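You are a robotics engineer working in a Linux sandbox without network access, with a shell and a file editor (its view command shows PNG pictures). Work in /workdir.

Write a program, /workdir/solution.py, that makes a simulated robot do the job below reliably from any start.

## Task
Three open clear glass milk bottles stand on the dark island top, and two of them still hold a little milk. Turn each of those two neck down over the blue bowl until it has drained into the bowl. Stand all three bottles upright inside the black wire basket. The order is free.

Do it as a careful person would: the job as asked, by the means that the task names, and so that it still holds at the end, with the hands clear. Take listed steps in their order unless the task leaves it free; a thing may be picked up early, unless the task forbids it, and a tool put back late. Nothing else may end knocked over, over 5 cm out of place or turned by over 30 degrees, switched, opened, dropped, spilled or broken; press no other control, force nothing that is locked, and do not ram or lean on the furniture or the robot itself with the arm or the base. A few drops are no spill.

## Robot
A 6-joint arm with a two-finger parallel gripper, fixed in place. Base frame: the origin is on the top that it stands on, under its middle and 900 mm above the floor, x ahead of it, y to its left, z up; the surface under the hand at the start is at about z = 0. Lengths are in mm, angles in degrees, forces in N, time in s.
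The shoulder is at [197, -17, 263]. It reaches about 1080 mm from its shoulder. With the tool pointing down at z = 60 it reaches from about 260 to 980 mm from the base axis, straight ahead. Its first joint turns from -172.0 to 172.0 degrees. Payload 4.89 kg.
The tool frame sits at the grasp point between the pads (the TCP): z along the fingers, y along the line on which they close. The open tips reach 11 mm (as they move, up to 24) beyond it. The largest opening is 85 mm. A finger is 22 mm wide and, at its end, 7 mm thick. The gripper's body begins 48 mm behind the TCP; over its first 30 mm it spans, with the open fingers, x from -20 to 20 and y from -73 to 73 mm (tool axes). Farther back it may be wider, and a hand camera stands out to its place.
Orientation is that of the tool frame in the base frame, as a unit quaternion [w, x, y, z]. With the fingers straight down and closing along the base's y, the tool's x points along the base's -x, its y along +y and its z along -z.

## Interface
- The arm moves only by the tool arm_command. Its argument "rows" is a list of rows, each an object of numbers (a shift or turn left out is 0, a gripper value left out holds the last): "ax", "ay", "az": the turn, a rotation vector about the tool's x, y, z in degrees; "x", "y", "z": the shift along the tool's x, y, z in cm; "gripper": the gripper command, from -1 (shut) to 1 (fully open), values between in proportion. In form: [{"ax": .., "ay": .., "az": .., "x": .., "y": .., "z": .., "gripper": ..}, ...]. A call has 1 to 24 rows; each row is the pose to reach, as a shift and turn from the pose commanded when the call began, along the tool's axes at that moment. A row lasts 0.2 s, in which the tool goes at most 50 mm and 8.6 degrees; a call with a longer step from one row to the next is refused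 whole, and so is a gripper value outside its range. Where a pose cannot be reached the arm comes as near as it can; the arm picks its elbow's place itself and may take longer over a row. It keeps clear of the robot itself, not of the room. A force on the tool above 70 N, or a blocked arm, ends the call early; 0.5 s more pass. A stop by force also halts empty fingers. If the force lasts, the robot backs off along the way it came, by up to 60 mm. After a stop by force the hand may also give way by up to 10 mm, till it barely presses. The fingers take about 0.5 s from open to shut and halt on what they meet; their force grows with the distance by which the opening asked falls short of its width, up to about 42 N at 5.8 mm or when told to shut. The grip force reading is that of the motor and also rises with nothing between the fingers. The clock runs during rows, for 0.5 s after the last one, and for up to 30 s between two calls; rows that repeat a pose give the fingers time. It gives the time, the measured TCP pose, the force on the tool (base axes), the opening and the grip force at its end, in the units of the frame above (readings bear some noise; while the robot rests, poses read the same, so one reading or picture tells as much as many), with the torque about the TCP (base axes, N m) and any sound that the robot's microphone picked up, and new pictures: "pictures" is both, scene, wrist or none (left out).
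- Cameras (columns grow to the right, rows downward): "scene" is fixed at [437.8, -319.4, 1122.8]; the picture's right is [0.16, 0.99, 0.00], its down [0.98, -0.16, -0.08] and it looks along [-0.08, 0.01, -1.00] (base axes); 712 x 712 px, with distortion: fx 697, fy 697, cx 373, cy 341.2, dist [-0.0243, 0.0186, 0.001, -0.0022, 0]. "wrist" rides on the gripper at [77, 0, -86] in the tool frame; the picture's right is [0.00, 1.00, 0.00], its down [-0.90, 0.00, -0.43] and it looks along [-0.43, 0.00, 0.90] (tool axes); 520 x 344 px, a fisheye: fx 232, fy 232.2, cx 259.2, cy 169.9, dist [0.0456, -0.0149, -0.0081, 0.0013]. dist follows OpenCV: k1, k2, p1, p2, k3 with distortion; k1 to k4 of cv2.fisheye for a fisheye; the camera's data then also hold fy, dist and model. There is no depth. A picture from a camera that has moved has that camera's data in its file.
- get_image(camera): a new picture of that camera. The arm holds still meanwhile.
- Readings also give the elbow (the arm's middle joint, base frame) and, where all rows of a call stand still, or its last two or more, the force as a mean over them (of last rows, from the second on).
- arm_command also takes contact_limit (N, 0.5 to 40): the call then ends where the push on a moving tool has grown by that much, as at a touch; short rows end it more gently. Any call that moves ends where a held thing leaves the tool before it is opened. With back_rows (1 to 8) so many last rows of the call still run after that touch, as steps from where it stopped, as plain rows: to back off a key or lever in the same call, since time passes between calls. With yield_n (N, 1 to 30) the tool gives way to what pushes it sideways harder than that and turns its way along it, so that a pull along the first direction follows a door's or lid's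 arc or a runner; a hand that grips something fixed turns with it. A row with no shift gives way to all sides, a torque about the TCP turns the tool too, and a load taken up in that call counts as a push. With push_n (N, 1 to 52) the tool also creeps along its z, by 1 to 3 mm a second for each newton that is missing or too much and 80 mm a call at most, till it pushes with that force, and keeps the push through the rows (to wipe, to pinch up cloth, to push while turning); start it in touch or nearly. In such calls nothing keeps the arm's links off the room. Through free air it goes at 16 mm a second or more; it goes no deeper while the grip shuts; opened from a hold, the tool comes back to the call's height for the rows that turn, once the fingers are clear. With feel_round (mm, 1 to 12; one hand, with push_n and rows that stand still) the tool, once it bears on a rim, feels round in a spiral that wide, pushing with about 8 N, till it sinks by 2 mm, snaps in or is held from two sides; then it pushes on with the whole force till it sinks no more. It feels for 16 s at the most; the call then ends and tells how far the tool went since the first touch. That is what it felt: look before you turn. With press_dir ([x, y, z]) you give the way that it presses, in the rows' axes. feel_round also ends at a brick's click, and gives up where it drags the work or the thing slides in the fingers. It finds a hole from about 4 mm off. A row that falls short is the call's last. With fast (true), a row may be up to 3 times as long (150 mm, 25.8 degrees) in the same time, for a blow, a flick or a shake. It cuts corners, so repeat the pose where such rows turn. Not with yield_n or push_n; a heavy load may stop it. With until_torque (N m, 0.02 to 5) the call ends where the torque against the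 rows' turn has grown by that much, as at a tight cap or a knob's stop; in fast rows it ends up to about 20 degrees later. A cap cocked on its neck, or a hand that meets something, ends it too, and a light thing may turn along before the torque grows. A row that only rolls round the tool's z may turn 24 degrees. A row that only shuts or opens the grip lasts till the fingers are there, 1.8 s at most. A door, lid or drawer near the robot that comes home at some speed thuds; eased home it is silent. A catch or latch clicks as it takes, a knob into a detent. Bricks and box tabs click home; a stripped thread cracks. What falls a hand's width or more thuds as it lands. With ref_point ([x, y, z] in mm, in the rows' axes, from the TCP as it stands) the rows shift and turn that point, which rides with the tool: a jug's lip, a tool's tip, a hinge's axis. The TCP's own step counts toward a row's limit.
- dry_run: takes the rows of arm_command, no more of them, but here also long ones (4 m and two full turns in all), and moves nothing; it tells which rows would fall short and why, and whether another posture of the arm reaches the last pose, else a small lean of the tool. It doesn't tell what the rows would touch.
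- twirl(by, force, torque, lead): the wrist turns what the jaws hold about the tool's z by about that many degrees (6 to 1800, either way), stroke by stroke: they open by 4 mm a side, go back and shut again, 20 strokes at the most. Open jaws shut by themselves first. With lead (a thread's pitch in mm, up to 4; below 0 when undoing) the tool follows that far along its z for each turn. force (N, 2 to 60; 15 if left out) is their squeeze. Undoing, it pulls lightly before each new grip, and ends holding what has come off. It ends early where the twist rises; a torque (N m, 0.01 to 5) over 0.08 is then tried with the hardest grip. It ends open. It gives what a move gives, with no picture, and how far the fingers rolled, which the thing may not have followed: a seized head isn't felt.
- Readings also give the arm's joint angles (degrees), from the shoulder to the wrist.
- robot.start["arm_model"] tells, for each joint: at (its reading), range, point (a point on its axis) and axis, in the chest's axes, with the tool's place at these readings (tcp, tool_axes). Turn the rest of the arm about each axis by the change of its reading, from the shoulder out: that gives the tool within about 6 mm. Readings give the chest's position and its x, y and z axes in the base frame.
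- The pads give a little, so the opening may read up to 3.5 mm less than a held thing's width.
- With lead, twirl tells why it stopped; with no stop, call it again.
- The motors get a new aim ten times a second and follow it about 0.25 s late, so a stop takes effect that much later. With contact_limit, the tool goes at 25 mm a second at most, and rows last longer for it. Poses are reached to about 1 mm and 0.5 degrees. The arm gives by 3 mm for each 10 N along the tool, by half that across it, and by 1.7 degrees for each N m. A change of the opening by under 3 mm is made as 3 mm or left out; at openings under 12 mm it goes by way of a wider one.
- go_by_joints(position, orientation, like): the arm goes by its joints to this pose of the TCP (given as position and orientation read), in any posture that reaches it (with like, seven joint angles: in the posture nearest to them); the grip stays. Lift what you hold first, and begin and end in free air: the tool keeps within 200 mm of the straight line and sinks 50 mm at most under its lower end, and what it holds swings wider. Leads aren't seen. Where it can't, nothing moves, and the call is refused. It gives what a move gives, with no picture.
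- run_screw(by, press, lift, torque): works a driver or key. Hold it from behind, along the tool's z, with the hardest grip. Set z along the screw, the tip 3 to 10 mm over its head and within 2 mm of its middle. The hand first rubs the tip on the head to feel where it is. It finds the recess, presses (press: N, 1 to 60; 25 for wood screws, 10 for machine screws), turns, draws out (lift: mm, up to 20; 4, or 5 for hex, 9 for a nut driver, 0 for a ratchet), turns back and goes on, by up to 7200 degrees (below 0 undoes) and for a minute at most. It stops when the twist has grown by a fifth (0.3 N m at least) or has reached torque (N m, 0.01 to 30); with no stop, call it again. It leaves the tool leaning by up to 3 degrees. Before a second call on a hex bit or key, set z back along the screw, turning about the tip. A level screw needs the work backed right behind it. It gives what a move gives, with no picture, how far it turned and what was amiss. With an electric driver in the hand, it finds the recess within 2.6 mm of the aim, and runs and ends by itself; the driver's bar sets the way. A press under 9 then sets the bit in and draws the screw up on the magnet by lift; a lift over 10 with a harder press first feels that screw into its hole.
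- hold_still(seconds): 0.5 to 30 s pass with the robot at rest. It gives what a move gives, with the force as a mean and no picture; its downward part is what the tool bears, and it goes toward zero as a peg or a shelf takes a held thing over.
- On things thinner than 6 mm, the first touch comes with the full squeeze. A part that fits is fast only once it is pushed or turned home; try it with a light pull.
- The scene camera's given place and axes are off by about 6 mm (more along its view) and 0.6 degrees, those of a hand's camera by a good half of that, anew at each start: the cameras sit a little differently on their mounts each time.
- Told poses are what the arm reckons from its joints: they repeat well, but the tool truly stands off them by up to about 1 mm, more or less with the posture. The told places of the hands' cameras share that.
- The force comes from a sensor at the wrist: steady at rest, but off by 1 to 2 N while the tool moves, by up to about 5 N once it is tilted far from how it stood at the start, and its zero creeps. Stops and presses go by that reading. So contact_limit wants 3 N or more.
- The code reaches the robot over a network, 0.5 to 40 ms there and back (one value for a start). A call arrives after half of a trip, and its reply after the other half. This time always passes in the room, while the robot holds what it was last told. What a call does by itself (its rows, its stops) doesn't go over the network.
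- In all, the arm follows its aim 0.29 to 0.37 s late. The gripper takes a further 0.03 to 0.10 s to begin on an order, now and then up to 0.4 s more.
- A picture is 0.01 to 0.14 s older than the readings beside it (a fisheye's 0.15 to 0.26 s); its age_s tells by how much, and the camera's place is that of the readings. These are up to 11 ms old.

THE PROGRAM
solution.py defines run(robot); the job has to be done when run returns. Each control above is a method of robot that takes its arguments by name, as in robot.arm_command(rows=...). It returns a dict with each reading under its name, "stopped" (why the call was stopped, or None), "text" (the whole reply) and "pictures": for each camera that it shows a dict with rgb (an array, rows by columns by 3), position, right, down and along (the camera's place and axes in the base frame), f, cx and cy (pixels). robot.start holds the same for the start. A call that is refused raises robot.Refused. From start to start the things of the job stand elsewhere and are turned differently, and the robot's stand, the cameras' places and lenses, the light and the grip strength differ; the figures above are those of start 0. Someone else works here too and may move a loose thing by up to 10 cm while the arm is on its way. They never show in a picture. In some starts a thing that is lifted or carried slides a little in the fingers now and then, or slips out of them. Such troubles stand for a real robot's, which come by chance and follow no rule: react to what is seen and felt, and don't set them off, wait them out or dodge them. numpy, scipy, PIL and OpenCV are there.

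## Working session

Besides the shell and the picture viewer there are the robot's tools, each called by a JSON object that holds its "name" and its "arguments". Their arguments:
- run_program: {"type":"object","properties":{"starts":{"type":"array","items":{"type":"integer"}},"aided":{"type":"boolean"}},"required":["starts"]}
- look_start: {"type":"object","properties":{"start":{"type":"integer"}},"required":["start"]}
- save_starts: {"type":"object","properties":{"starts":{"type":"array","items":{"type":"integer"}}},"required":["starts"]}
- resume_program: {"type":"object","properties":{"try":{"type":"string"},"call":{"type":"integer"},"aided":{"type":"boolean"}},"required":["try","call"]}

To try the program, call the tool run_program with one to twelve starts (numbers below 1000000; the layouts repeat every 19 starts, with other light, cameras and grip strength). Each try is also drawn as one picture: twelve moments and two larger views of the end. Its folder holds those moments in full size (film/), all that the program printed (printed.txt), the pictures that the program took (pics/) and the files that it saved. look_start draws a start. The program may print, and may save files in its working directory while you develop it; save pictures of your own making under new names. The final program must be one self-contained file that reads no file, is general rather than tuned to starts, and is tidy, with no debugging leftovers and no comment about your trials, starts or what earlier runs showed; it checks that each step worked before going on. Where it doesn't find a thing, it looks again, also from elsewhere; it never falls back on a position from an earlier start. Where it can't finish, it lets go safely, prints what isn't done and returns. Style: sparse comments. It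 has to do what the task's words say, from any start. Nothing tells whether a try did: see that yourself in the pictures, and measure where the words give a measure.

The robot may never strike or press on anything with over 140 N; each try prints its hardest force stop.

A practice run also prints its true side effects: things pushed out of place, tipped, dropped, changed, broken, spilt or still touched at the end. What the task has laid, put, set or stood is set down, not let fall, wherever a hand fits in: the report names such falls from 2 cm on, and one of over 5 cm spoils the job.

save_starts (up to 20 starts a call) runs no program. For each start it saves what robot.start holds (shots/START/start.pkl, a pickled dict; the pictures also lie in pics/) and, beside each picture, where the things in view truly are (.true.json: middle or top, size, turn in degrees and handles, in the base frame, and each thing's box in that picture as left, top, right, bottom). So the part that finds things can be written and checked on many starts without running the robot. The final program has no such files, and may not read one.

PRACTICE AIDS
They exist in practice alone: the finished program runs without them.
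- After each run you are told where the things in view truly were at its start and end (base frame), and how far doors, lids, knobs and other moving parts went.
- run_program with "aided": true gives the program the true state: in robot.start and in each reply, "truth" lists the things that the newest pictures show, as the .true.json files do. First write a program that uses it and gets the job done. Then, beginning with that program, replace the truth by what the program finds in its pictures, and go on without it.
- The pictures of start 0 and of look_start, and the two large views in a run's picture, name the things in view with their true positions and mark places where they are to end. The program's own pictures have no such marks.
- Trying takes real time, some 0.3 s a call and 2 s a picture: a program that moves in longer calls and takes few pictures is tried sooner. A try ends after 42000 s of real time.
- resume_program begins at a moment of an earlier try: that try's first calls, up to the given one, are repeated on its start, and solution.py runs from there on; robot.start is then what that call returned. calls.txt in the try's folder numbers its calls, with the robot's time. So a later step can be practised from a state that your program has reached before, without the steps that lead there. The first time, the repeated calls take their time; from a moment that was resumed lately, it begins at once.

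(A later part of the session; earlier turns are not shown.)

{"name": "run_program", "arguments": {"starts": [73,74,75,76,77,78,79,80]}}

```text
start 73: the program ran to its end; ended at 619 s after 219 calls; force stops 0; side effects: none; picture: runs/025_start73/film.png
truly, at the start (base frame, mm): capped milk bottle middle [441.0, -78.0, 95.0], turned 46.0 degrees; soup bowl middle [400.0, 136.0, 30.0], turned -45.0 degrees; wire basket top [802.0, -343.0, 4.0], turned -135.0 degrees; capped milk bottle middle [710.0, -56.0, 95.0], turned 136.0 degrees; capped milk bottle middle [703.0, 236.0, 95.0], turned -128.0 degrees; jar lid middle [629.0, 304.0, 99.0], turned -135.0 degrees; empty jar middle [629.0, 304.0, 52.0], turned -135.0 degrees; breakfast cup middle [798.0, 99.0, 33.0], turned -155.0 degrees; preserve jar middle [841.0, -78.0, 46.0], turned -65.0 degrees
truly, at the end (base frame, mm): capped milk bottle middle [768.0, -399.0, 100.0], turned -68.0 degrees; soup bowl middle [400.0, 136.0, 30.0], turned -45.0 degrees; wire basket top [802.0, -343.0, 4.0], turned -135.0 degrees; capped milk bottle middle [775.0, -315.0, 100.0], turned 45.0 degrees; capped milk bottle middle [859.0, -310.0, 100.0], turned 111.0 degrees; preserve jar middle [841.0, -78.0, 46.0], turned -65.0 degrees; wire basket middle [802.0, -343.0, 52.0], turned -135.0 degrees; breakfast cup middle [897.0, 14.0, 33.0], turned -120.0 degrees; pepper mill top middle [1012.0, -473.0, 118.0], turned to -0.0 degrees (shut 0.0, open 360.0); spoon stand middle [1097.0, -374.0, 135.0], turned -135.0 degrees; teaspoon middle [1072.0, -272.0, 3.0], turned -115.0 degrees; breakfast cup middle [798.0, 99.0, 33.0], turned -155.0 degrees; pepper mill middle [1012.0, -473.0, 50.0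], turned -135.0 degrees; dish cloth middle [580.0, -229.0, 1.0], its own corners [[573.0, -78.0, 3.0], [432.0, -231.0, 1.0], [586.0, -373.0, 1.0], [726.0, -220.0, 2.0]], 100% lying open; salt shaker lid middle [1008.0, -540.0, 130.0], turned -135.0 degrees; salt jar lid middle [948.0, -551.0, 99.0], turned -160.0 degrees
truly, parts that move: pepper mill top turns from 0 (shut) to 360 (open) degrees: -0 at the start, -0 to -0 on the way, -0 at the end

start 74: the program ran to its end; ended at 591 s after 210 calls; force stops 0; side effects: none; picture: runs/025_start74/film.png
truly, at the start (base frame, mm): capped milk bottle middle [372.0, -165.0, 95.0], turned -86.0 degrees; soup bowl middle [390.0, 0.0, 30.0], turned -180.0 degrees; wire basket top [325.0, -660.0, 4.0], turned -180.0 degrees; capped milk bottle middle [472.0, -322.0, 95.0], turned 0.0 degrees; capped milk bottle middle [627.0, -175.0, 95.0], turned 6.0 degrees; wire basket middle [325.0, -660.0, 52.0], turned -180.0 degrees; sugar pot lid middle [92.0, -890.0, 78.0], turned -180.0 degrees; salt jar lid middle [281.0, -910.0, 99.0], turned 155.0 degrees; dish cloth middle [248.0, -422.0, 1.0], its own corners [[350.0, -310.0, 3.0], [142.0, -319.0, 1.0], [150.0, -528.0, 1.0], [358.0, -519.0, 2.0]], 100% lying open; sugar pot middle [92.0, -890.0, 34.0], turned -180.0 degrees; pepper mill top middle [381.0, -900.0, 118.0], turned to -0.0 degrees (shut 0.0, open 360.0); salt shaker lid middle [331.0, -945.0, 130.0], turned -180.0 degrees; salt jar middle [281.0, -910.0, 52.0], turned 155.0 degrees
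truly, at the end (base frame, mm): capped milk bottle middle [258.0, -675.0, 100.0], turned -108.0 degrees; soup bowl middle [390.0, 0.0, 30.0], turned -180.0 degrees; wire basket top [325.0, -660.0, 4.0], turned -180.0 degrees; capped milk bottle middle [324.0, -621.0, 100.0], turned 52.0 degrees; capped milk bottle middle [392.0, -674.0, 100.0], turned -72.0 degrees; preserve jar middle [540.0, -500.0, 46.0], turned -110.0 degrees; wire basket middle [325.0, -660.0, 52.0], turned -180.0 degrees; dish cloth middle [248.0, -422.0, 1.0], its own corners [[350.0, -310.0, 3.0], [142.0, -319.0, 1.0], [150.0, -528.0, 1.0], [358.0, -519.0, 2.0]], 100% lying open; breakfast cup middle [643.0, -474.0, 33.0], turned -165.0 degrees; breakfast cup middle [634.0, -344.0, 33.0], turned 160.0 degrees; pepper mill top middle [381.0, -900.0, 118.0], turned to -0.0 degrees (shut 0.0, open 360.0)
truly, parts that move: pepper mill top turns from 0 (shut) to 360 (open) degrees: -0 at the start, -0 to -0 on the way, -0 at the end

start 75: the program ran to its end; ended at 699 s after 232 calls; force stops 0; side effects: none; picture: runs/025_start75/film.png
truly, at the start (base frame, mm): capped milk bottle middle [380.0, -154.0, 95.0], turned 51.0 degrees; soup bowl middle [394.0, 156.0, 30.0], turned 157.0 degrees; wire basket top [715.0, -445.0, 4.0], turned -140.0 degrees; capped milk bottle middle [677.0, -11.0, 95.0], turned -143.0 degrees; capped milk bottle middle [609.0, 161.0, 95.0], turned 134.0 degrees; jar lid middle [629.0, 304.0, 99.0], turned -135.0 degrees; empty jar middle [629.0, 304.0, 52.0], turned -135.0 degrees; batter bowl middle [467.0, 382.0, 46.0], turned -135.0 degrees; milk jug middle [274.0, 32.0, 60.0], turned -55.0 degrees; egg middle [241.0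, 217.0, 36.0], turned -131.0 degrees; breakfast cup middle [798.0, 99.0, 33.0], turned -155.0 degrees; egg middle [207.0, 177.0, 36.0], turned -131.0 degrees
truly, at the end (base frame, mm): capped milk bottle middle [755.0, -393.0, 100.0], turned 70.0 degrees; soup bowl middle [394.0, 156.0, 30.0], turned 157.0 degrees; wire basket top [715.0, -445.0, 4.0], turned -140.0 degrees; capped milk bottle middle [657.0, -467.0, 100.0], turned 77.0 degrees; capped milk bottle middle [741.0, -475.0, 100.0], turned -17.0 degrees; wire basket middle [715.0, -445.0, 52.0], turned -140.0 degrees; pepper mill top middle [1012.0, -473.0, 118.0], turned to -0.0 degrees (shut 0.0, open 360.0); preserve jar middle [841.0, -78.0, 46.0], turned -65.0 degrees; salt jar lid middle [948.0, -551.0, 99.0], turned -160.0 degrees; salt shaker lid middle [1008.0, -540.0, 130.0], turned -135.0 degrees; pepper mill middle [1012.0, -473.0, 50.0], turned -135.0 degrees; spoon stand middle [1097.0, -374.0, 135.0], turned -135.0 degrees; dish cloth middle [581.0, -229.0, 1.0], its own corners [[573.0, -78.0, 2.0], [433.0, -231.0, 1.0], [587.0, -373.0, 1.0], [727.0, -220.0, 2.0]], 100% lying open; salt jar middle [948.0, -551.0, 52.0], turned -160.0 degrees; salt shaker middle [1008.0, -540.0, 55.0], turned -135.0 degrees; teaspoon middle [1072.0, -272.0, 3.0], turned -115.0 degrees
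truly, parts that move: pepper mill top turns from 0 (shut) to 360 (open) degrees: -0 at the start, -0 to -0 on the way, -0 at the end

start 76: the program ran to its end; ended at 510 s after 178 calls; force stops 0; side effects: none; picture: runs/025_start76/film.png
truly, at the start (base frame, mm): capped milk bottle middle [383.0, -194.0, 95.0], turned -90.0 degrees; soup bowl middle [390.0, -35.0, 30.0], turned 106.0 degrees; wire basket top [325.0, -610.0, 4.0], turned -180.0 degrees; capped milk bottle middle [470.0, -300.0, 95.0], turned -180.0 degrees; capped milk bottle middle [541.0, -160.0, 95.0], turned 82.0 degrees; preserve jar middle [540.0, -450.0, 46.0], turned -110.0 degrees; breakfast cup middle [643.0, -424.0, 33.0], turned -165.0 degrees; wire basket middle [325.0, -610.0, 52.0], turned -180.0 degrees; breakfast cup middle [634.0, -294.0, 33.0], turned 160.0 degrees; dish cloth middle [248.0, -372.0, 1.0], its own corners [[350.0, -260.0, 3.0], [142.0, -269.0, 1.0], [150.0, -478.0, 1.0], [358.0, -469.0, 2.0]], 100% lying open
truly, at the end (base frame, mm): capped milk bottle middle [259.0, -624.0, 100.0], turned -114.0 degrees; soup bowl middle [390.0, -35.0, 30.0], turned 106.0 degrees; wire basket top [325.0, -610.0, 4.0], turned 180.0 degrees; capped milk bottle middle [328.0, -573.0, 100.0], turned -129.0 degrees; capped milk bottle middle [389.0, -626.0, 100.0], turned 38.0 degrees; preserve jar middle [540.0, -450.0, 46.0], turned -110.0 degrees; wire basket middle [325.0, -610.0, 52.0], turned 180.0 degrees; breakfast cup middle [643.0, -424.0, 33.0], turned -165.0 degrees; dish cloth middle [248.0, -372.0, 1.0], its own corners [[350.0, -260.0, 3.0], [142.0, -269.0, 1.0], [150.0, -478.0, 1.0], [358.0, -469.0, 2.0]], 100% lying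 open; breakfast cup middle [634.0, -294.0, 33.0], turned 160.0 degrees; pepper mill top middle [381.0, -850.0, 118.0], turned to -0.0 degrees (shut 0.0, open 360.0); teaspoon middle [566.0, -750.0, 3.0], turned -160.0 degrees; spoon stand middle [511.0, -840.0, 135.0], turned -180.0 degrees
truly, parts that move: pepper mill top turns from 0 (shut) to 360 (open) degrees: -0 at the start, -0 to -0 on the way, -0 at the end

start 77: the program ran to its end; ended at 602 s after 209 calls; force stops 0; side effects: none; picture: runs/025_start77/film.png
truly, at the start (base frame, mm): capped milk bottle middle [270.0, 184.0, 95.0], turned 141.0 degrees; soup bowl middle [205.0, 347.0, 30.0], turned -135.0 degrees; wire basket top [575.0, -248.0, 4.0], turned -141.0 degrees; capped milk bottle middle [498.0, 139.0, 95.0], turned 42.0 degrees; capped milk bottle middle [454.0, 274.0, 95.0], turned 48.0 degrees; preserve jar middle [665.0, 99.0, 46.0], turned -65.0 degrees; wire basket middle [575.0, -248.0, 52.0], turned -141.0 degrees; pepper mill top middle [835.0, -296.0, 118.0], turned to -0.0 degrees (shut 0.0, open 360.0); spoon stand middle [920.0, -197.0, 135.0], turned -135.0 degrees; breakfast cup middle [720.0, 190.0, 33.0], turned -120.0 degrees; dish cloth middle [403.0, -53.0, 1.0], its own corners [[396.0, 99.0, 3.0], [255.0, -54.0, 1.0], [409.0, -196.0, 1.0], [549.0, -43.0, 2.0]], 100% lying open; salt shaker lid middle [831.0, -364.0, 130.0], turned -135.0 degrees; salt jar lid middle [771.0, -374.0, 99.0], turned -160.0 degrees
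truly, at the end (base frame, mm): capped milk bottle middle [535.0, -304.0, 100.0], turned 87.0 degrees; soup bowl middle [205.0, 347.0, 30.0], turned -135.0 degrees; wire basket top [575.0, -248.0, 4.0], turned -141.0 degrees; capped milk bottle middle [552.0, -218.0, 100.0], turned 95.0 degrees; capped milk bottle middle [632.0, -225.0, 100.0], turned -11.0 degrees; wire basket middle [575.0, -248.0, 52.0], turned -141.0 degrees; preserve jar middle [665.0, 99.0, 46.0], turned -65.0 degrees; pepper mill top middle [835.0, -296.0, 118.0], turned to -0.0 degrees (shut 0.0, open 360.0); salt jar lid middle [771.0, -374.0, 99.0], turned -160.0 degrees; salt shaker lid middle [831.0, -364.0, 130.0], turned -135.0 degrees; spoon stand middle [920.0, -197.0, 135.0], turned -135.0 degrees; dish cloth middle [403.0, -53.0, 1.0], its own corners [[396.0, 99.0, 3.0], [255.0, -54.0, 1.0], [409.0, -196.0, 1.0], [549.0, -43.0, 2.0]], 100% lying open; pepper mill middle [835.0, -296.0, 50.0], turned -135.0 degrees; salt jar middle [771.0, -374.0, 52.0], turned -160.0 degrees; breakfast cup middle [720.0, 190.0, 33.0], turned -120.0 degrees; salt shaker middle [831.0, -364.0, 55.0], turned -135.0 degrees
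truly, parts that move: pepper mill top turns from 0 (shut) to 360 (open) degrees: -0 at the start, -0 to -0 on the way, -0 at the end

start 78: the program ran to its end; ended at 527 s after 184 calls; force stops 0; side effects: none; picture: runs/025_start78/film.png
truly, at the start (base frame, mm): capped milk bottle middle [381.0, -118.0, 95.0], turned -177.0 degrees; soup bowl middle [397.0, 15.0, 30.0], turned -85.0 degrees; wire basket top [337.0, -646.0, 4.0], turned -179.0 degrees; capped milk bottle middle [409.0, -353.0, 95.0], turned -3.0 degrees; capped milk bottle middle [569.0, -180.0, 95.0], turned -174.0 degrees; jar lid middle [660.0, -30.0, 99.0], turned -180.0 degrees; empty jar middle [660.0, -30.0, 52.0], turned -180.0 degrees; batter bowl middle [600.0, 140.0, 46.0], turned -180.0 degrees
truly, at the end (base frame, mm): capped milk bottle middle [272.0, -663.0, 100.0], turned 155.0 degrees; soup bowl middle [397.0, 15.0, 30.0], turned -85.0 degrees; wire basket top [337.0, -646.0, 4.0], turned -179.0 degrees; capped milk bottle middle [335.0, -608.0, 100.0], turned 60.0 degrees; capped milk bottle middle [403.0, -662.0, 100.0], turned 107.0 degrees; preserve jar middle [540.0, -450.0, 46.0], turned -110.0 degrees; wire basket middle [337.0, -646.0, 52.0], turned -179.0 degrees; breakfast cup middle [643.0, -424.0, 33.0], turned -165.0 degrees; dish cloth middle [248.0, -372.0, 1.0], its own corners [[350.0, -260.0, 3.0], [142.0, -269.0, 1.0], [150.0, -478.0, 1.0], [358.0, -469.0, 2.0]], 100% lying open; pepper mill top middle [381.0, -850.0, 118.0], turned to -0.0 degrees (shut 0.0, open 360.0); breakfast cup middle [634.0, -294.0, 33.0], turned 160.0 degrees; spoon stand middle [511.0, -840.0, 135.0], turned -180.0 degrees; teaspoon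 middle [566.0, -750.0, 3.0], turned -160.0 degrees; salt jar lid middle [281.0, -860.0, 99.0], turned 155.0 degrees; pepper mill middle [381.0, -850.0, 50.0], turned -180.0 degrees; salt shaker lid middle [331.0, -895.0, 130.0], turned -180.0 degrees
truly, parts that move: pepper mill top turns from 0 (shut) to 360 (open) degrees: -0 at the start, -0 to -0 on the way, -0 at the end

start 79: the program ran to its end; ended at 507 s after 174 calls; force stops 0; side effects: none; picture: runs/025_start79/film.png
truly, at the start (base frame, mm): capped milk bottle middle [346.0, -218.0, 95.0], turned -2.0 degrees; soup bowl middle [381.0, -21.0, 30.0], turned -84.0 degrees; wire basket top [325.0, -610.0, 4.0], turned -180.0 degrees; capped milk bottle middle [406.0, -309.0, 95.0], turned 89.0 degrees; capped milk bottle middle [657.0, -136.0, 95.0], turned -175.0 degrees; wire basket middle [325.0, -610.0, 52.0], turned -180.0 degrees; dish cloth middle [248.0, -372.0, 1.0], its own corners [[350.0, -260.0, 3.0], [142.0, -269.0, 1.0], [150.0, -478.0, 1.0], [358.0, -469.0, 2.0]], 100% lying open
truly, at the end (base frame, mm): capped milk bottle middle [327.0, -571.0, 100.0], turned 54.0 degrees; soup bowl middle [381.0, -21.0, 30.0], turned -84.0 degrees; wire basket top [325.0, -610.0, 4.0], turned 180.0 degrees; capped milk bottle middle [258.0, -619.0, 100.0], turned 66.0 degrees; capped milk bottle middle [391.0, -627.0, 100.0], turned 127.0 degrees; preserve jar middle [540.0, -450.0, 46.0], turned -110.0 degrees; wire basket middle [325.0, -610.0, 52.0], turned 180.0 degrees; breakfast cup middle [643.0, -424.0, 33.0], turned -165.0 degrees; dish cloth middle [248.0, -372.0, 1.0], its own corners [[350.0, -260.0, 3.0], [142.0, -269.0, 1.0], [150.0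, -478.0, 1.0], [358.0, -469.0, 2.0]], 100% lying open; breakfast cup middle [634.0, -294.0, 33.0], turned 160.0 degrees; pepper mill top middle [381.0, -850.0, 118.0], turned to -0.0 degrees (shut 0.0, open 360.0); teaspoon middle [566.0, -750.0, 3.0], turned -160.0 degrees; spoon stand middle [511.0, -840.0, 135.0], turned -180.0 degrees
truly, parts that move: pepper mill top turns from 0 (shut) to 360 (open) degrees: -0 at the start, -0 to -0 on the way, -0 at the end

start 80: the program ran to its end; ended at 561 s after 196 calls; force stops 0; side effects: none; picture: runs/025_start80/film.png
truly, at the start (base frame, mm): capped milk bottle middle [568.0, -66.0, 95.0], turned -90.0 degrees; soup bowl middle [416.0, -195.0, 30.0], turned 61.0 degrees; wire basket top [325.0, -660.0, 4.0], turned -180.0 degrees; capped milk bottle middle [427.0, -400.0, 95.0], turned -177.0 degrees; capped milk bottle middle [591.0, -181.0, 95.0], turned -180.0 degrees; jar lid middle [660.0, -80.0, 99.0], turned -180.0 degrees; empty jar middle [660.0, -80.0, 52.0], turned -180.0 degrees; batter bowl middle [600.0, 90.0, 46.0], turned -180.0 degrees
truly, at the end (base frame, mm): capped milk bottle middle [323.0, -621.0, 100.0], turned -53.0 degrees; soup bowl middle [416.0, -195.0, 30.0], turned 61.0 degrees; wire basket top [325.0, -660.0, 4.0], turned -180.0 degrees; capped milk bottle middle [259.0, -678.0, 100.0], turned 164.0 degrees; capped milk bottle middle [392.0, -676.0, 100.0], turned 87.0 degrees; preserve jar middle [540.0, -500.0, 46.0], turned -110.0 degrees; wire basket middle [325.0, -660.0, 52.0], turned -180.0 degrees; dish cloth middle [248.0, -422.0, 1.0], its own corners [[350.0, -310.0, 3.0], [142.0, -319.0, 1.0], [150.0, -528.0, 1.0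], [358.0, -519.0, 2.0]], 100% lying open; breakfast cup middle [643.0, -474.0, 33.0], turned -165.0 degrees; breakfast cup middle [634.0, -344.0, 33.0], turned 160.0 degrees; pepper mill top middle [381.0, -900.0, 118.0], turned to -0.0 degrees (shut 0.0, open 360.0)
truly, parts that move: pepper mill top turns from 0 (shut) to 360 (open) degrees: -0 at the start, -0 to -0 on the way, -0 at the end
```

```bash
cd /workdir; md5sum solution.py dev/v9_solution.py; cat dev/ends.py; ls runs/025_start73 runs/025_start73/film; python3 dev/ends.py 025 73 74 75 76
```

```text
04aa0010e5493b38a6a6a31329ee3bc3  solution.py
04aa0010e5493b38a6a6a31329ee3bc3  dev/v9_solution.py
import sys
from PIL import Image, ImageDraw
run=sys.argv[1]; starts=sys.argv[2:]
W=Image.new('RGB',(1640,400*((len(starts)+0)//2+len(starts)%2)))
W=Image.new('RGB',(2*1010,400*((len(starts)+1)//2)))
for i,s in enumerate(starts):
    im=Image.open(f'runs/{run}_start{s}/film.png')
    a=im.crop((120,600,520,1000)); b=im.crop((660,600,1270,1000))
    x,y=(i%2)*1010,(i//2)*400
    W.paste(a,(x,y)); W.paste(b,(x+400,y))
    ImageDraw.Draw(W).text((x+4,y+4),s,fill=(255,255,255))
W.save('dev/a.png')
runs/025_start73:
calls.txt
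film
film.png
pics
printed.txt
solution.py

runs/025_start73/film:
00_0s.png
01_24s.png
02_63s.png
03_98s.png
04_155s.png
05_210s.png
06_260s.png
07_307s.png
08_415s.png
09_484s.png
10_571s.png
11_619s.png
```

View /workdir/dev/a.png

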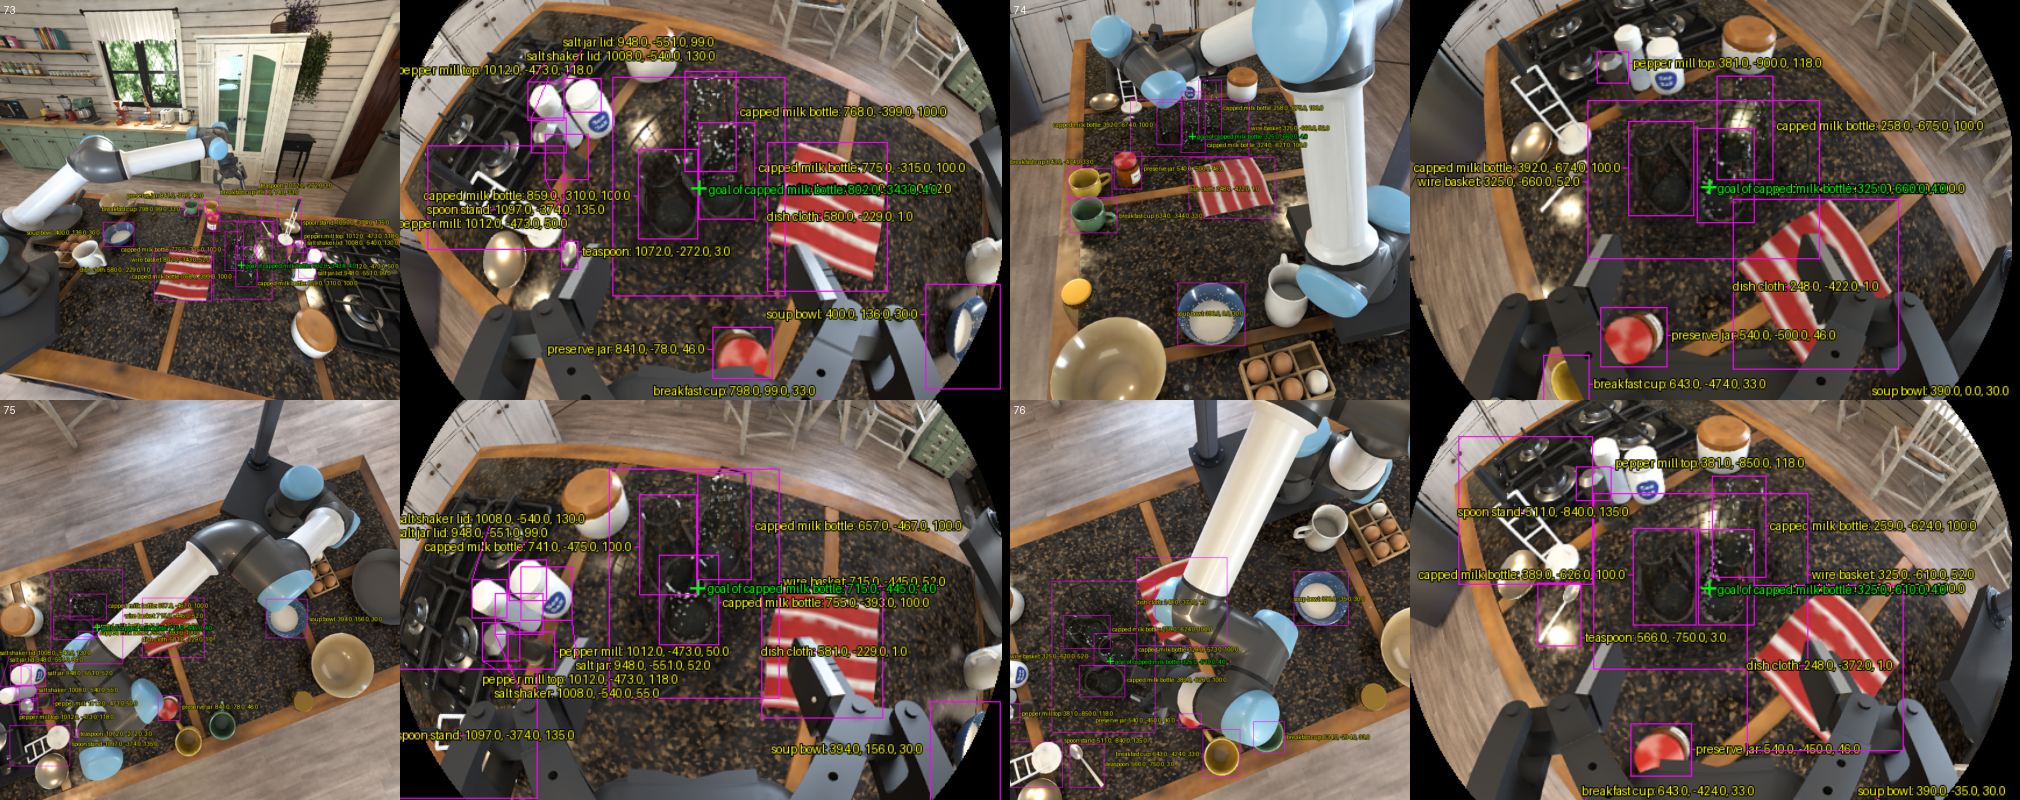

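```bash
cd /workdir; python3 dev/ends.py 025 77 78 79 80; ls runs/025_start77/pics | head -8; ls runs/025_start77/pics | wc -l; for s in 73 74 75 76 77 78 79 80; do echo $s $(wc -c < runs/025_start$s/printed.txt) $(grep -ci "left the tool\|thud" runs/025_start$s/calls.txt); done; head -5 runs/025_start75/calls.txt
```

```text
000_scene.json
000_scene.png
000_wrist.json
000_wrist.png
002_scene.json
002_scene.png
002_wrist.json
002_wrist.png
164
73 0 0
74 0 0
75 0 0
76 0 0
77 0 0
78 0 0
79 0 0
80 0 0
1 3.2 s arm_command
2 4.1 s arm_command
3 7.9 s arm_command
4 8.8 s arm_command
5 13.7 s arm_command
```

View /workdir/dev/a.png

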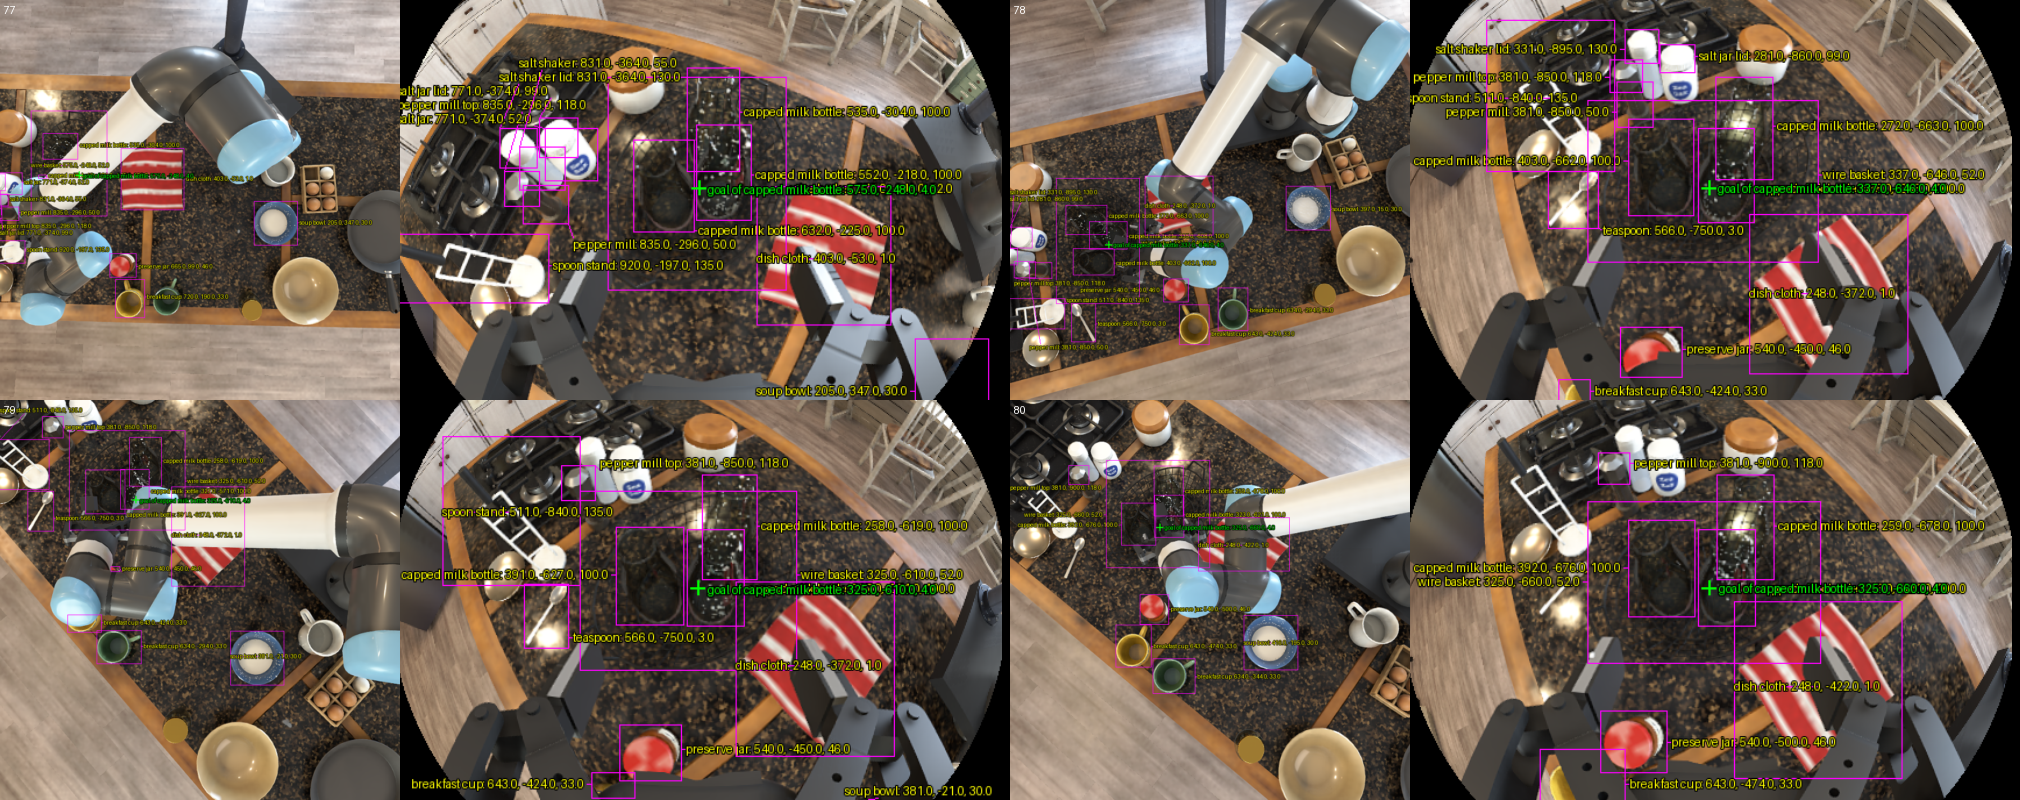

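{"name": "run_program", "arguments": {"starts": [81,82,83,84,85,86]}}

```text
start 81: the program ran to its end; ended at 530 s after 192 calls; force stops 0; side effects: none; picture: runs/026_start81/film.png
truly, at the start (base frame, mm): capped milk bottle middle [400.0, -200.0, 95.0], turned -180.0 degrees; soup bowl middle [381.0, -30.0, 30.0], turned 4.0 degrees; wire basket top [237.0, -668.0, 4.0], turned -178.0 degrees; capped milk bottle middle [470.0, -350.0, 95.0], turned -180.0 degrees; capped milk bottle middle [513.0, -123.0, 95.0], turned 9.0 degrees; preserve jar middle [540.0, -500.0, 46.0], turned -110.0 degrees; dish cloth middle [248.0, -422.0, 1.0], its own corners [[350.0, -310.0, 3.0], [142.0, -319.0, 1.0], [150.0, -528.0, 1.0], [358.0, -519.0, 2.0]], 100% lying open
truly, at the end (base frame, mm): capped milk bottle middle [171.0, -684.0, 100.0], turned 155.0 degrees; soup bowl middle [381.0, -30.0, 30.0], turned 3.0 degrees; capped milk bottle middle [239.0, -629.0, 100.0], turned -105.0 degrees; capped milk bottle middle [304.0, -680.0, 100.0], turned 31.0 degrees; pepper mill top middle [381.0, -900.0, 118.0], turned to -0.0 degrees (shut 0.0, open 360.0); wire basket middle [237.0, -668.0, 52.0], turned -178.0 degrees; salt shaker lid middle [331.0, -945.0, 130.0], turned -180.0 degrees; spoon stand middle [511.0, -890.0, 135.0], turned -180.0 degrees; salt jar lid middle [281.0, -910.0, 99.0], turned 155.0 degrees; preserve jar middle [540.0, -500.0, 46.0], turned -110.0 degrees; pepper mill middle [381.0, -900.0, 50.0], turned -180.0 degrees; teaspoon middle [566.0, -800.0, 3.0], turned -160.0 degrees; salt jar middle [281.0, -910.0, 52.0], turned 155.0 degrees; salt shaker middle [331.0, -945.0, 55.0], turned -180.0 degrees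; dish cloth middle [248.0, -422.0, 1.0], its own corners [[350.0, -310.0, 3.0], [142.0, -319.0, 1.0], [150.0, -528.0, 1.0], [358.0, -519.0, 2.0]], 100% lying open; breakfast cup middle [643.0, -474.0, 33.0], turned -165.0 degrees
truly, parts that move: pepper mill top turns from 0 (shut) to 360 (open) degrees: -0 at the start, -0 to -0 on the way, -0 at the end

start 82: the program ran to its end; ended at 489 s after 175 calls; force stops 0; side effects: none; picture: runs/026_start82/film.png
truly, at the start (base frame, mm): capped milk bottle middle [400.0, -100.0, 95.0], turned -180.0 degrees; soup bowl middle [390.0, 100.0, 30.0], turned -180.0 degrees; wire basket top [325.0, -560.0, 4.0], turned -180.0 degrees; capped milk bottle middle [470.0, -250.0, 95.0], turned -180.0 degrees; capped milk bottle middle [494.0, -31.0, 95.0], turned -100.0 degrees; jar lid middle [660.0, 20.0, 99.0], turned -180.0 degrees; empty jar middle [660.0, 20.0, 52.0], turned -180.0 degrees; batter bowl middle [600.0, 190.0, 46.0], turned -180.0 degrees; milk jug middle [216.0, 79.0, 60.0], turned -100.0 degrees; egg middle [324.0, 233.0, 36.0], turned -176.0 degrees; egg middle [272.0, 229.0, 36.0], turned -176.0 degrees; egg middle [320.0, 285.0, 36.0], turned -176.0 degrees; egg middle [268.0, 281.0, 36.0], turned -176.0 degrees; small egg rack middle [270.0, 255.0, 18.0], turned -176.0 degrees
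truly, at the end (base frame, mm): capped milk bottle middle [260.0, -578.0, 100.0], turned 148.0 degrees; soup bowl middle [390.0, 100.0, 30.0], turned -180.0 degrees; wire basket top [325.0, -560.0, 4.0], turned -180.0 degrees; capped milk bottle middle [329.0, -521.0, 100.0], turned -133.0 degrees; capped milk bottle middle [389.0, -575.0, 100.0], turned -156.0 degrees; preserve jar middle [540.0, -400.0, 46.0], turned -110.0 degrees; wire basket middle [325.0, -560.0, 52.0], turned -180.0 degrees; breakfast cup middle [643.0, -374.0, 33.0], turned -165.0 degrees; dish cloth middle [248.0, -322.0, 1.0], its own corners [[350.0, -210.0, 3.0], [142.0, -219.0, 1.0], [150.0, -428.0, 1.0], [358.0, -419.0, 2.0]], 100% lying open; breakfast cup middle [634.0, -244.0, 33.0], turned 160.0 degrees; pepper mill top middle [381.0, -800.0, 118.0], turned to -0.0 degrees (shut 0.0, open 360.0); teaspoon middle [566.0, -700.0, 3.0], turned -160.0 degrees; spoon stand middle [511.0, -790.0, 135.0], turned -180.0 degrees
truly, parts that move: pepper mill top turns from 0 (shut) to 360 (open) degrees: -0 at the start, -0 to -0 on the way, -0 at the end

start 83: the program ran to its end; ended at 526 s after 187 calls; force stops 0; side effects: none; picture: runs/026_start83/film.png
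truly, at the start (base frame, mm): capped milk bottle middle [455.0, -68.0, 95.0], turned -6.0 degrees; soup bowl middle [390.0, 100.0, 30.0], turned -180.0 degrees; wire basket top [325.0, -560.0, 4.0], turned -180.0 degrees; capped milk bottle middle [492.0, -237.0, 95.0], turned 5.0 degrees; capped milk bottle middle [581.0, -86.0, 95.0], turned -176.0 degrees; preserve jar middle [540.0, -400.0, 46.0], turned -110.0 degrees; wire basket middle [325.0, -560.0, 52.0], turned -180.0 degrees; dish cloth middle [248.0, -322.0, 1.0], its own corners [[350.0, -210.0, 3.0], [142.0, -219.0, 1.0], [150.0, -428.0, 1.0], [358.0, -419.0, 2.0]], 100% lying open
truly, at the end (base frame, mm): capped milk bottle middle [257.0, -570.0, 100.0], turned -60.0 degrees; soup bowl middle [390.0, 100.0, 30.0], turned -180.0 degrees; wire basket top [325.0, -560.0, 4.0], turned 180.0 degrees; capped milk bottle middle [324.0, -521.0, 100.0], turned 67.0 degrees; capped milk bottle middle [391.0, -572.0, 100.0], turned 132.0 degrees; preserve jar middle [540.0, -400.0, 46.0], turned -110.0 degrees; wire basket middle [325.0, -560.0, 52.0], turned 180.0 degrees; breakfast cup middle [643.0, -374.0, 33.0], turned -165.0 degrees; dish cloth middle [248.0, -322.0, 1.0], its own corners [[350.0, -210.0, 3.0], [142.0, -219.0, 1.0], [150.0, -428.0, 1.0], [358.0, -419.0, 2.0]], 100% lying open; breakfast cup middle [634.0, -244.0, 33.0], turned 160.0 degrees; pepper mill top middle [381.0, -800.0, 118.0], turned to -0.0 degrees (shut 0.0, open 360.0); teaspoon middle [566.0, -700.0, 3.0], turned -160.0 degrees; spoon stand middle [511.0, -790.0, 135.0], turned -180.0 degrees
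truly, parts that move: pepper mill top turns from 0 (shut) to 360 (open) degrees: -0 at the start, -0 to -0 on the way, -0 at the end

start 84: the program ran to its end; ended at 488 s after 176 calls; force stops 0; side effects: none; picture: runs/026_start84/film.png
truly, at the start (base frame, mm): capped milk bottle middle [558.0, -136.0, 95.0], turned 97.0 degrees; soup bowl middle [390.0, 50.0, 30.0], turned -180.0 degrees; wire basket top [447.0, -659.0, 4.0], turned -177.0 degrees; capped milk bottle middle [403.0, -385.0, 95.0], turned -3.0 degrees; capped milk bottle middle [527.0, -39.0, 95.0], turned 0.0 degrees; preserve jar middle [540.0, -450.0, 46.0], turned -110.0 degrees; dish cloth middle [248.0, -372.0, 1.0], its own corners [[350.0, -260.0, 3.0], [142.0, -269.0, 1.0], [150.0, -478.0, 1.0], [358.0, -469.0, 2.0]], 100% lying open
truly, at the end (base frame, mm): capped milk bottle middle [383.0, -674.0, 100.0], turned 6.0 degrees; soup bowl middle [390.0, 50.0, 30.0], turned -180.0 degrees; wire basket top [447.0, -659.0, 4.0], turned -177.0 degrees; capped milk bottle middle [449.0, -620.0, 100.0], turned 81.0 degrees; capped milk bottle middle [512.0, -671.0, 100.0], turned -140.0 degrees; preserve jar middle [540.0, -450.0, 46.0], turned -110.0 degrees; wire basket middle [447.0, -659.0, 52.0], turned -177.0 degrees; breakfast cup middle [643.0, -424.0, 33.0], turned -165.0 degrees; breakfast cup middle [634.0, -294.0, 33.0], turned 160.0 degrees; dish cloth middle [248.0, -372.0, 1.0], its own corners [[350.0, -260.0, 3.0], [142.0, -269.0, 1.0], [150.0, -478.0, 1.0], [358.0, -469.0, 2.0]], 100% lying open; teaspoon middle [566.0, -750.0, 3.0], turned -160.0 degrees; pepper mill top middle [381.0, -850.0, 118.0], turned to -0.0 degrees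 (shut 0.0, open 360.0); spoon stand middle [511.0, -840.0, 135.0], turned -180.0 degrees
truly, parts that move: pepper mill top turns from 0 (shut) to 360 (open) degrees: -0 at the start, -0 to -0 on the way, -0 at the end

start 85: the program ran to its end; ended at 511 s after 180 calls; force stops 0; side effects: none; picture: runs/026_start85/film.png
truly, at the start (base frame, mm): capped milk bottle middle [549.0, -45.0, 95.0], turned 175.0 degrees; soup bowl middle [390.0, 50.0, 30.0], turned -180.0 degrees; wire basket top [254.0, -647.0, 4.0], turned 178.0 degrees; capped milk bottle middle [420.0, -322.0, 95.0], turned 91.0 degrees; capped milk bottle middle [635.0, -161.0, 95.0], turned -88.0 degrees; preserve jar middle [540.0, -450.0, 46.0], turned -110.0 degrees; dish cloth middle [248.0, -372.0, 1.0], its own corners [[350.0, -260.0, 3.0], [142.0, -269.0, 1.0], [150.0, -478.0, 1.0], [358.0, -469.0, 2.0]], 100% lying open; breakfast cup middle [634.0, -294.0, 33.0], turned 160.0 degrees; breakfast cup middle [643.0, -424.0, 33.0], turned -165.0 degrees; wire basket middle [254.0, -647.0, 52.0], turned 178.0 degrees
truly, at the end (base frame, mm): capped milk bottle middle [185.0, -658.0, 100.0], turned 141.0 degrees; soup bowl middle [390.0, 50.0, 30.0], turned -180.0 degrees; wire basket top [254.0, -647.0, 4.0], turned 178.0 degrees; capped milk bottle middle [259.0, -609.0, 100.0], turned 166.0 degrees; capped milk bottle middle [319.0, -663.0, 100.0], turned -158.0 degrees; pepper mill top middle [381.0, -850.0, 118.0], turned to -0.0 degrees (shut 0.0, open 360.0); spoon stand middle [511.0, -840.0, 135.0], turned -180.0 degrees; salt shaker lid middle [331.0, -895.0, 130.0], turned -180.0 degrees; salt jar lid middle [281.0, -860.0,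 99.0], turned 155.0 degrees; wire basket middle [254.0, -647.0, 52.0], turned 178.0 degrees; pepper mill middle [381.0, -850.0, 50.0], turned -180.0 degrees; preserve jar middle [540.0, -450.0, 46.0], turned -110.0 degrees; teaspoon middle [566.0, -750.0, 3.0], turned -160.0 degrees; salt shaker middle [331.0, -895.0, 55.0], turned -180.0 degrees; salt jar middle [281.0, -860.0, 52.0], turned 155.0 degrees; spoon rest middle [605.0, -880.0, 9.0], turned -180.0 degrees
truly, parts that move: pepper mill top turns from 0 (shut) to 360 (open) degrees: -0 at the start, -0 to -0 on the way, -0 at the end

start 86: the program ran to its end; ended at 486 s after 176 calls; force stops 0; side effects: none; picture: runs/026_start86/film.png
truly, at the start (base frame, mm): capped milk bottle middle [420.0, -144.0, 95.0], turned 80.0 degrees; soup bowl middle [390.0, 100.0, 30.0], turned -180.0 degrees; wire basket top [325.0, -560.0, 4.0], turned -180.0 degrees; capped milk bottle middle [480.0, -282.0, 95.0], turned 81.0 degrees; capped milk bottle middle [530.0, -80.0, 95.0], turned -180.0 degrees; jar lid middle [660.0, 20.0, 99.0], turned -180.0 degrees; empty jar middle [660.0, 20.0, 52.0], turned -180.0 degrees; breakfast cup middle [634.0, -244.0, 33.0], turned 160.0 degrees; batter bowl middle [600.0, 190.0, 46.0], turned -180.0 degrees
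truly, at the end (base frame, mm): capped milk bottle middle [262.0, -575.0, 100.0], turned 48.0 degrees; soup bowl middle [390.0, 100.0, 30.0], turned -180.0 degrees; wire basket top [325.0, -560.0, 4.0], turned 180.0 degrees; capped milk bottle middle [325.0, -522.0, 100.0], turned 146.0 degrees; capped milk bottle middle [389.0, -574.0, 100.0], turned 123.0 degrees; preserve jar middle [540.0, -400.0, 46.0], turned -110.0 degrees; wire basket middle [325.0, -560.0, 52.0], turned 180.0 degrees; breakfast cup middle [643.0, -374.0, 33.0], turned -165.0 degrees; dish cloth middle [248.0, -322.0, 1.0], its own corners [[350.0, -210.0, 3.0], [142.0, -219.0, 1.0], [150.0, -428.0, 1.0], [358.0, -419.0, 2.0]], 100% lying open; breakfast cup middle [634.0, -244.0, 33.0], turned 160.0 degrees; pepper mill top middle [381.0, -800.0, 118.0], turned to -0.0 degrees (shut 0.0, open 360.0); teaspoon middle [566.0, -700.0, 3.0], turned -160.0 degrees; spoon stand middle [511.0, -790.0, 135.0], turned -180.0 degrees
truly, parts that move: pepper mill top turns from 0 (shut) to 360 (open) degrees: -0 at the start, -0 to -0 on the way, -0 at the end
```

```bash
cd /workdir; md5sum solution.py runs/026_start86/solution.py runs/025_start73/solution.py; python3 dev/ends.py 026 81 82 83 84 85 86
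```

```text
04aa0010e5493b38a6a6a31329ee3bc3  solution.py
04aa0010e5493b38a6a6a31329ee3bc3  runs/026_start86/solution.py
04aa0010e5493b38a6a6a31329ee3bc3  runs/025_start73/solution.py
```

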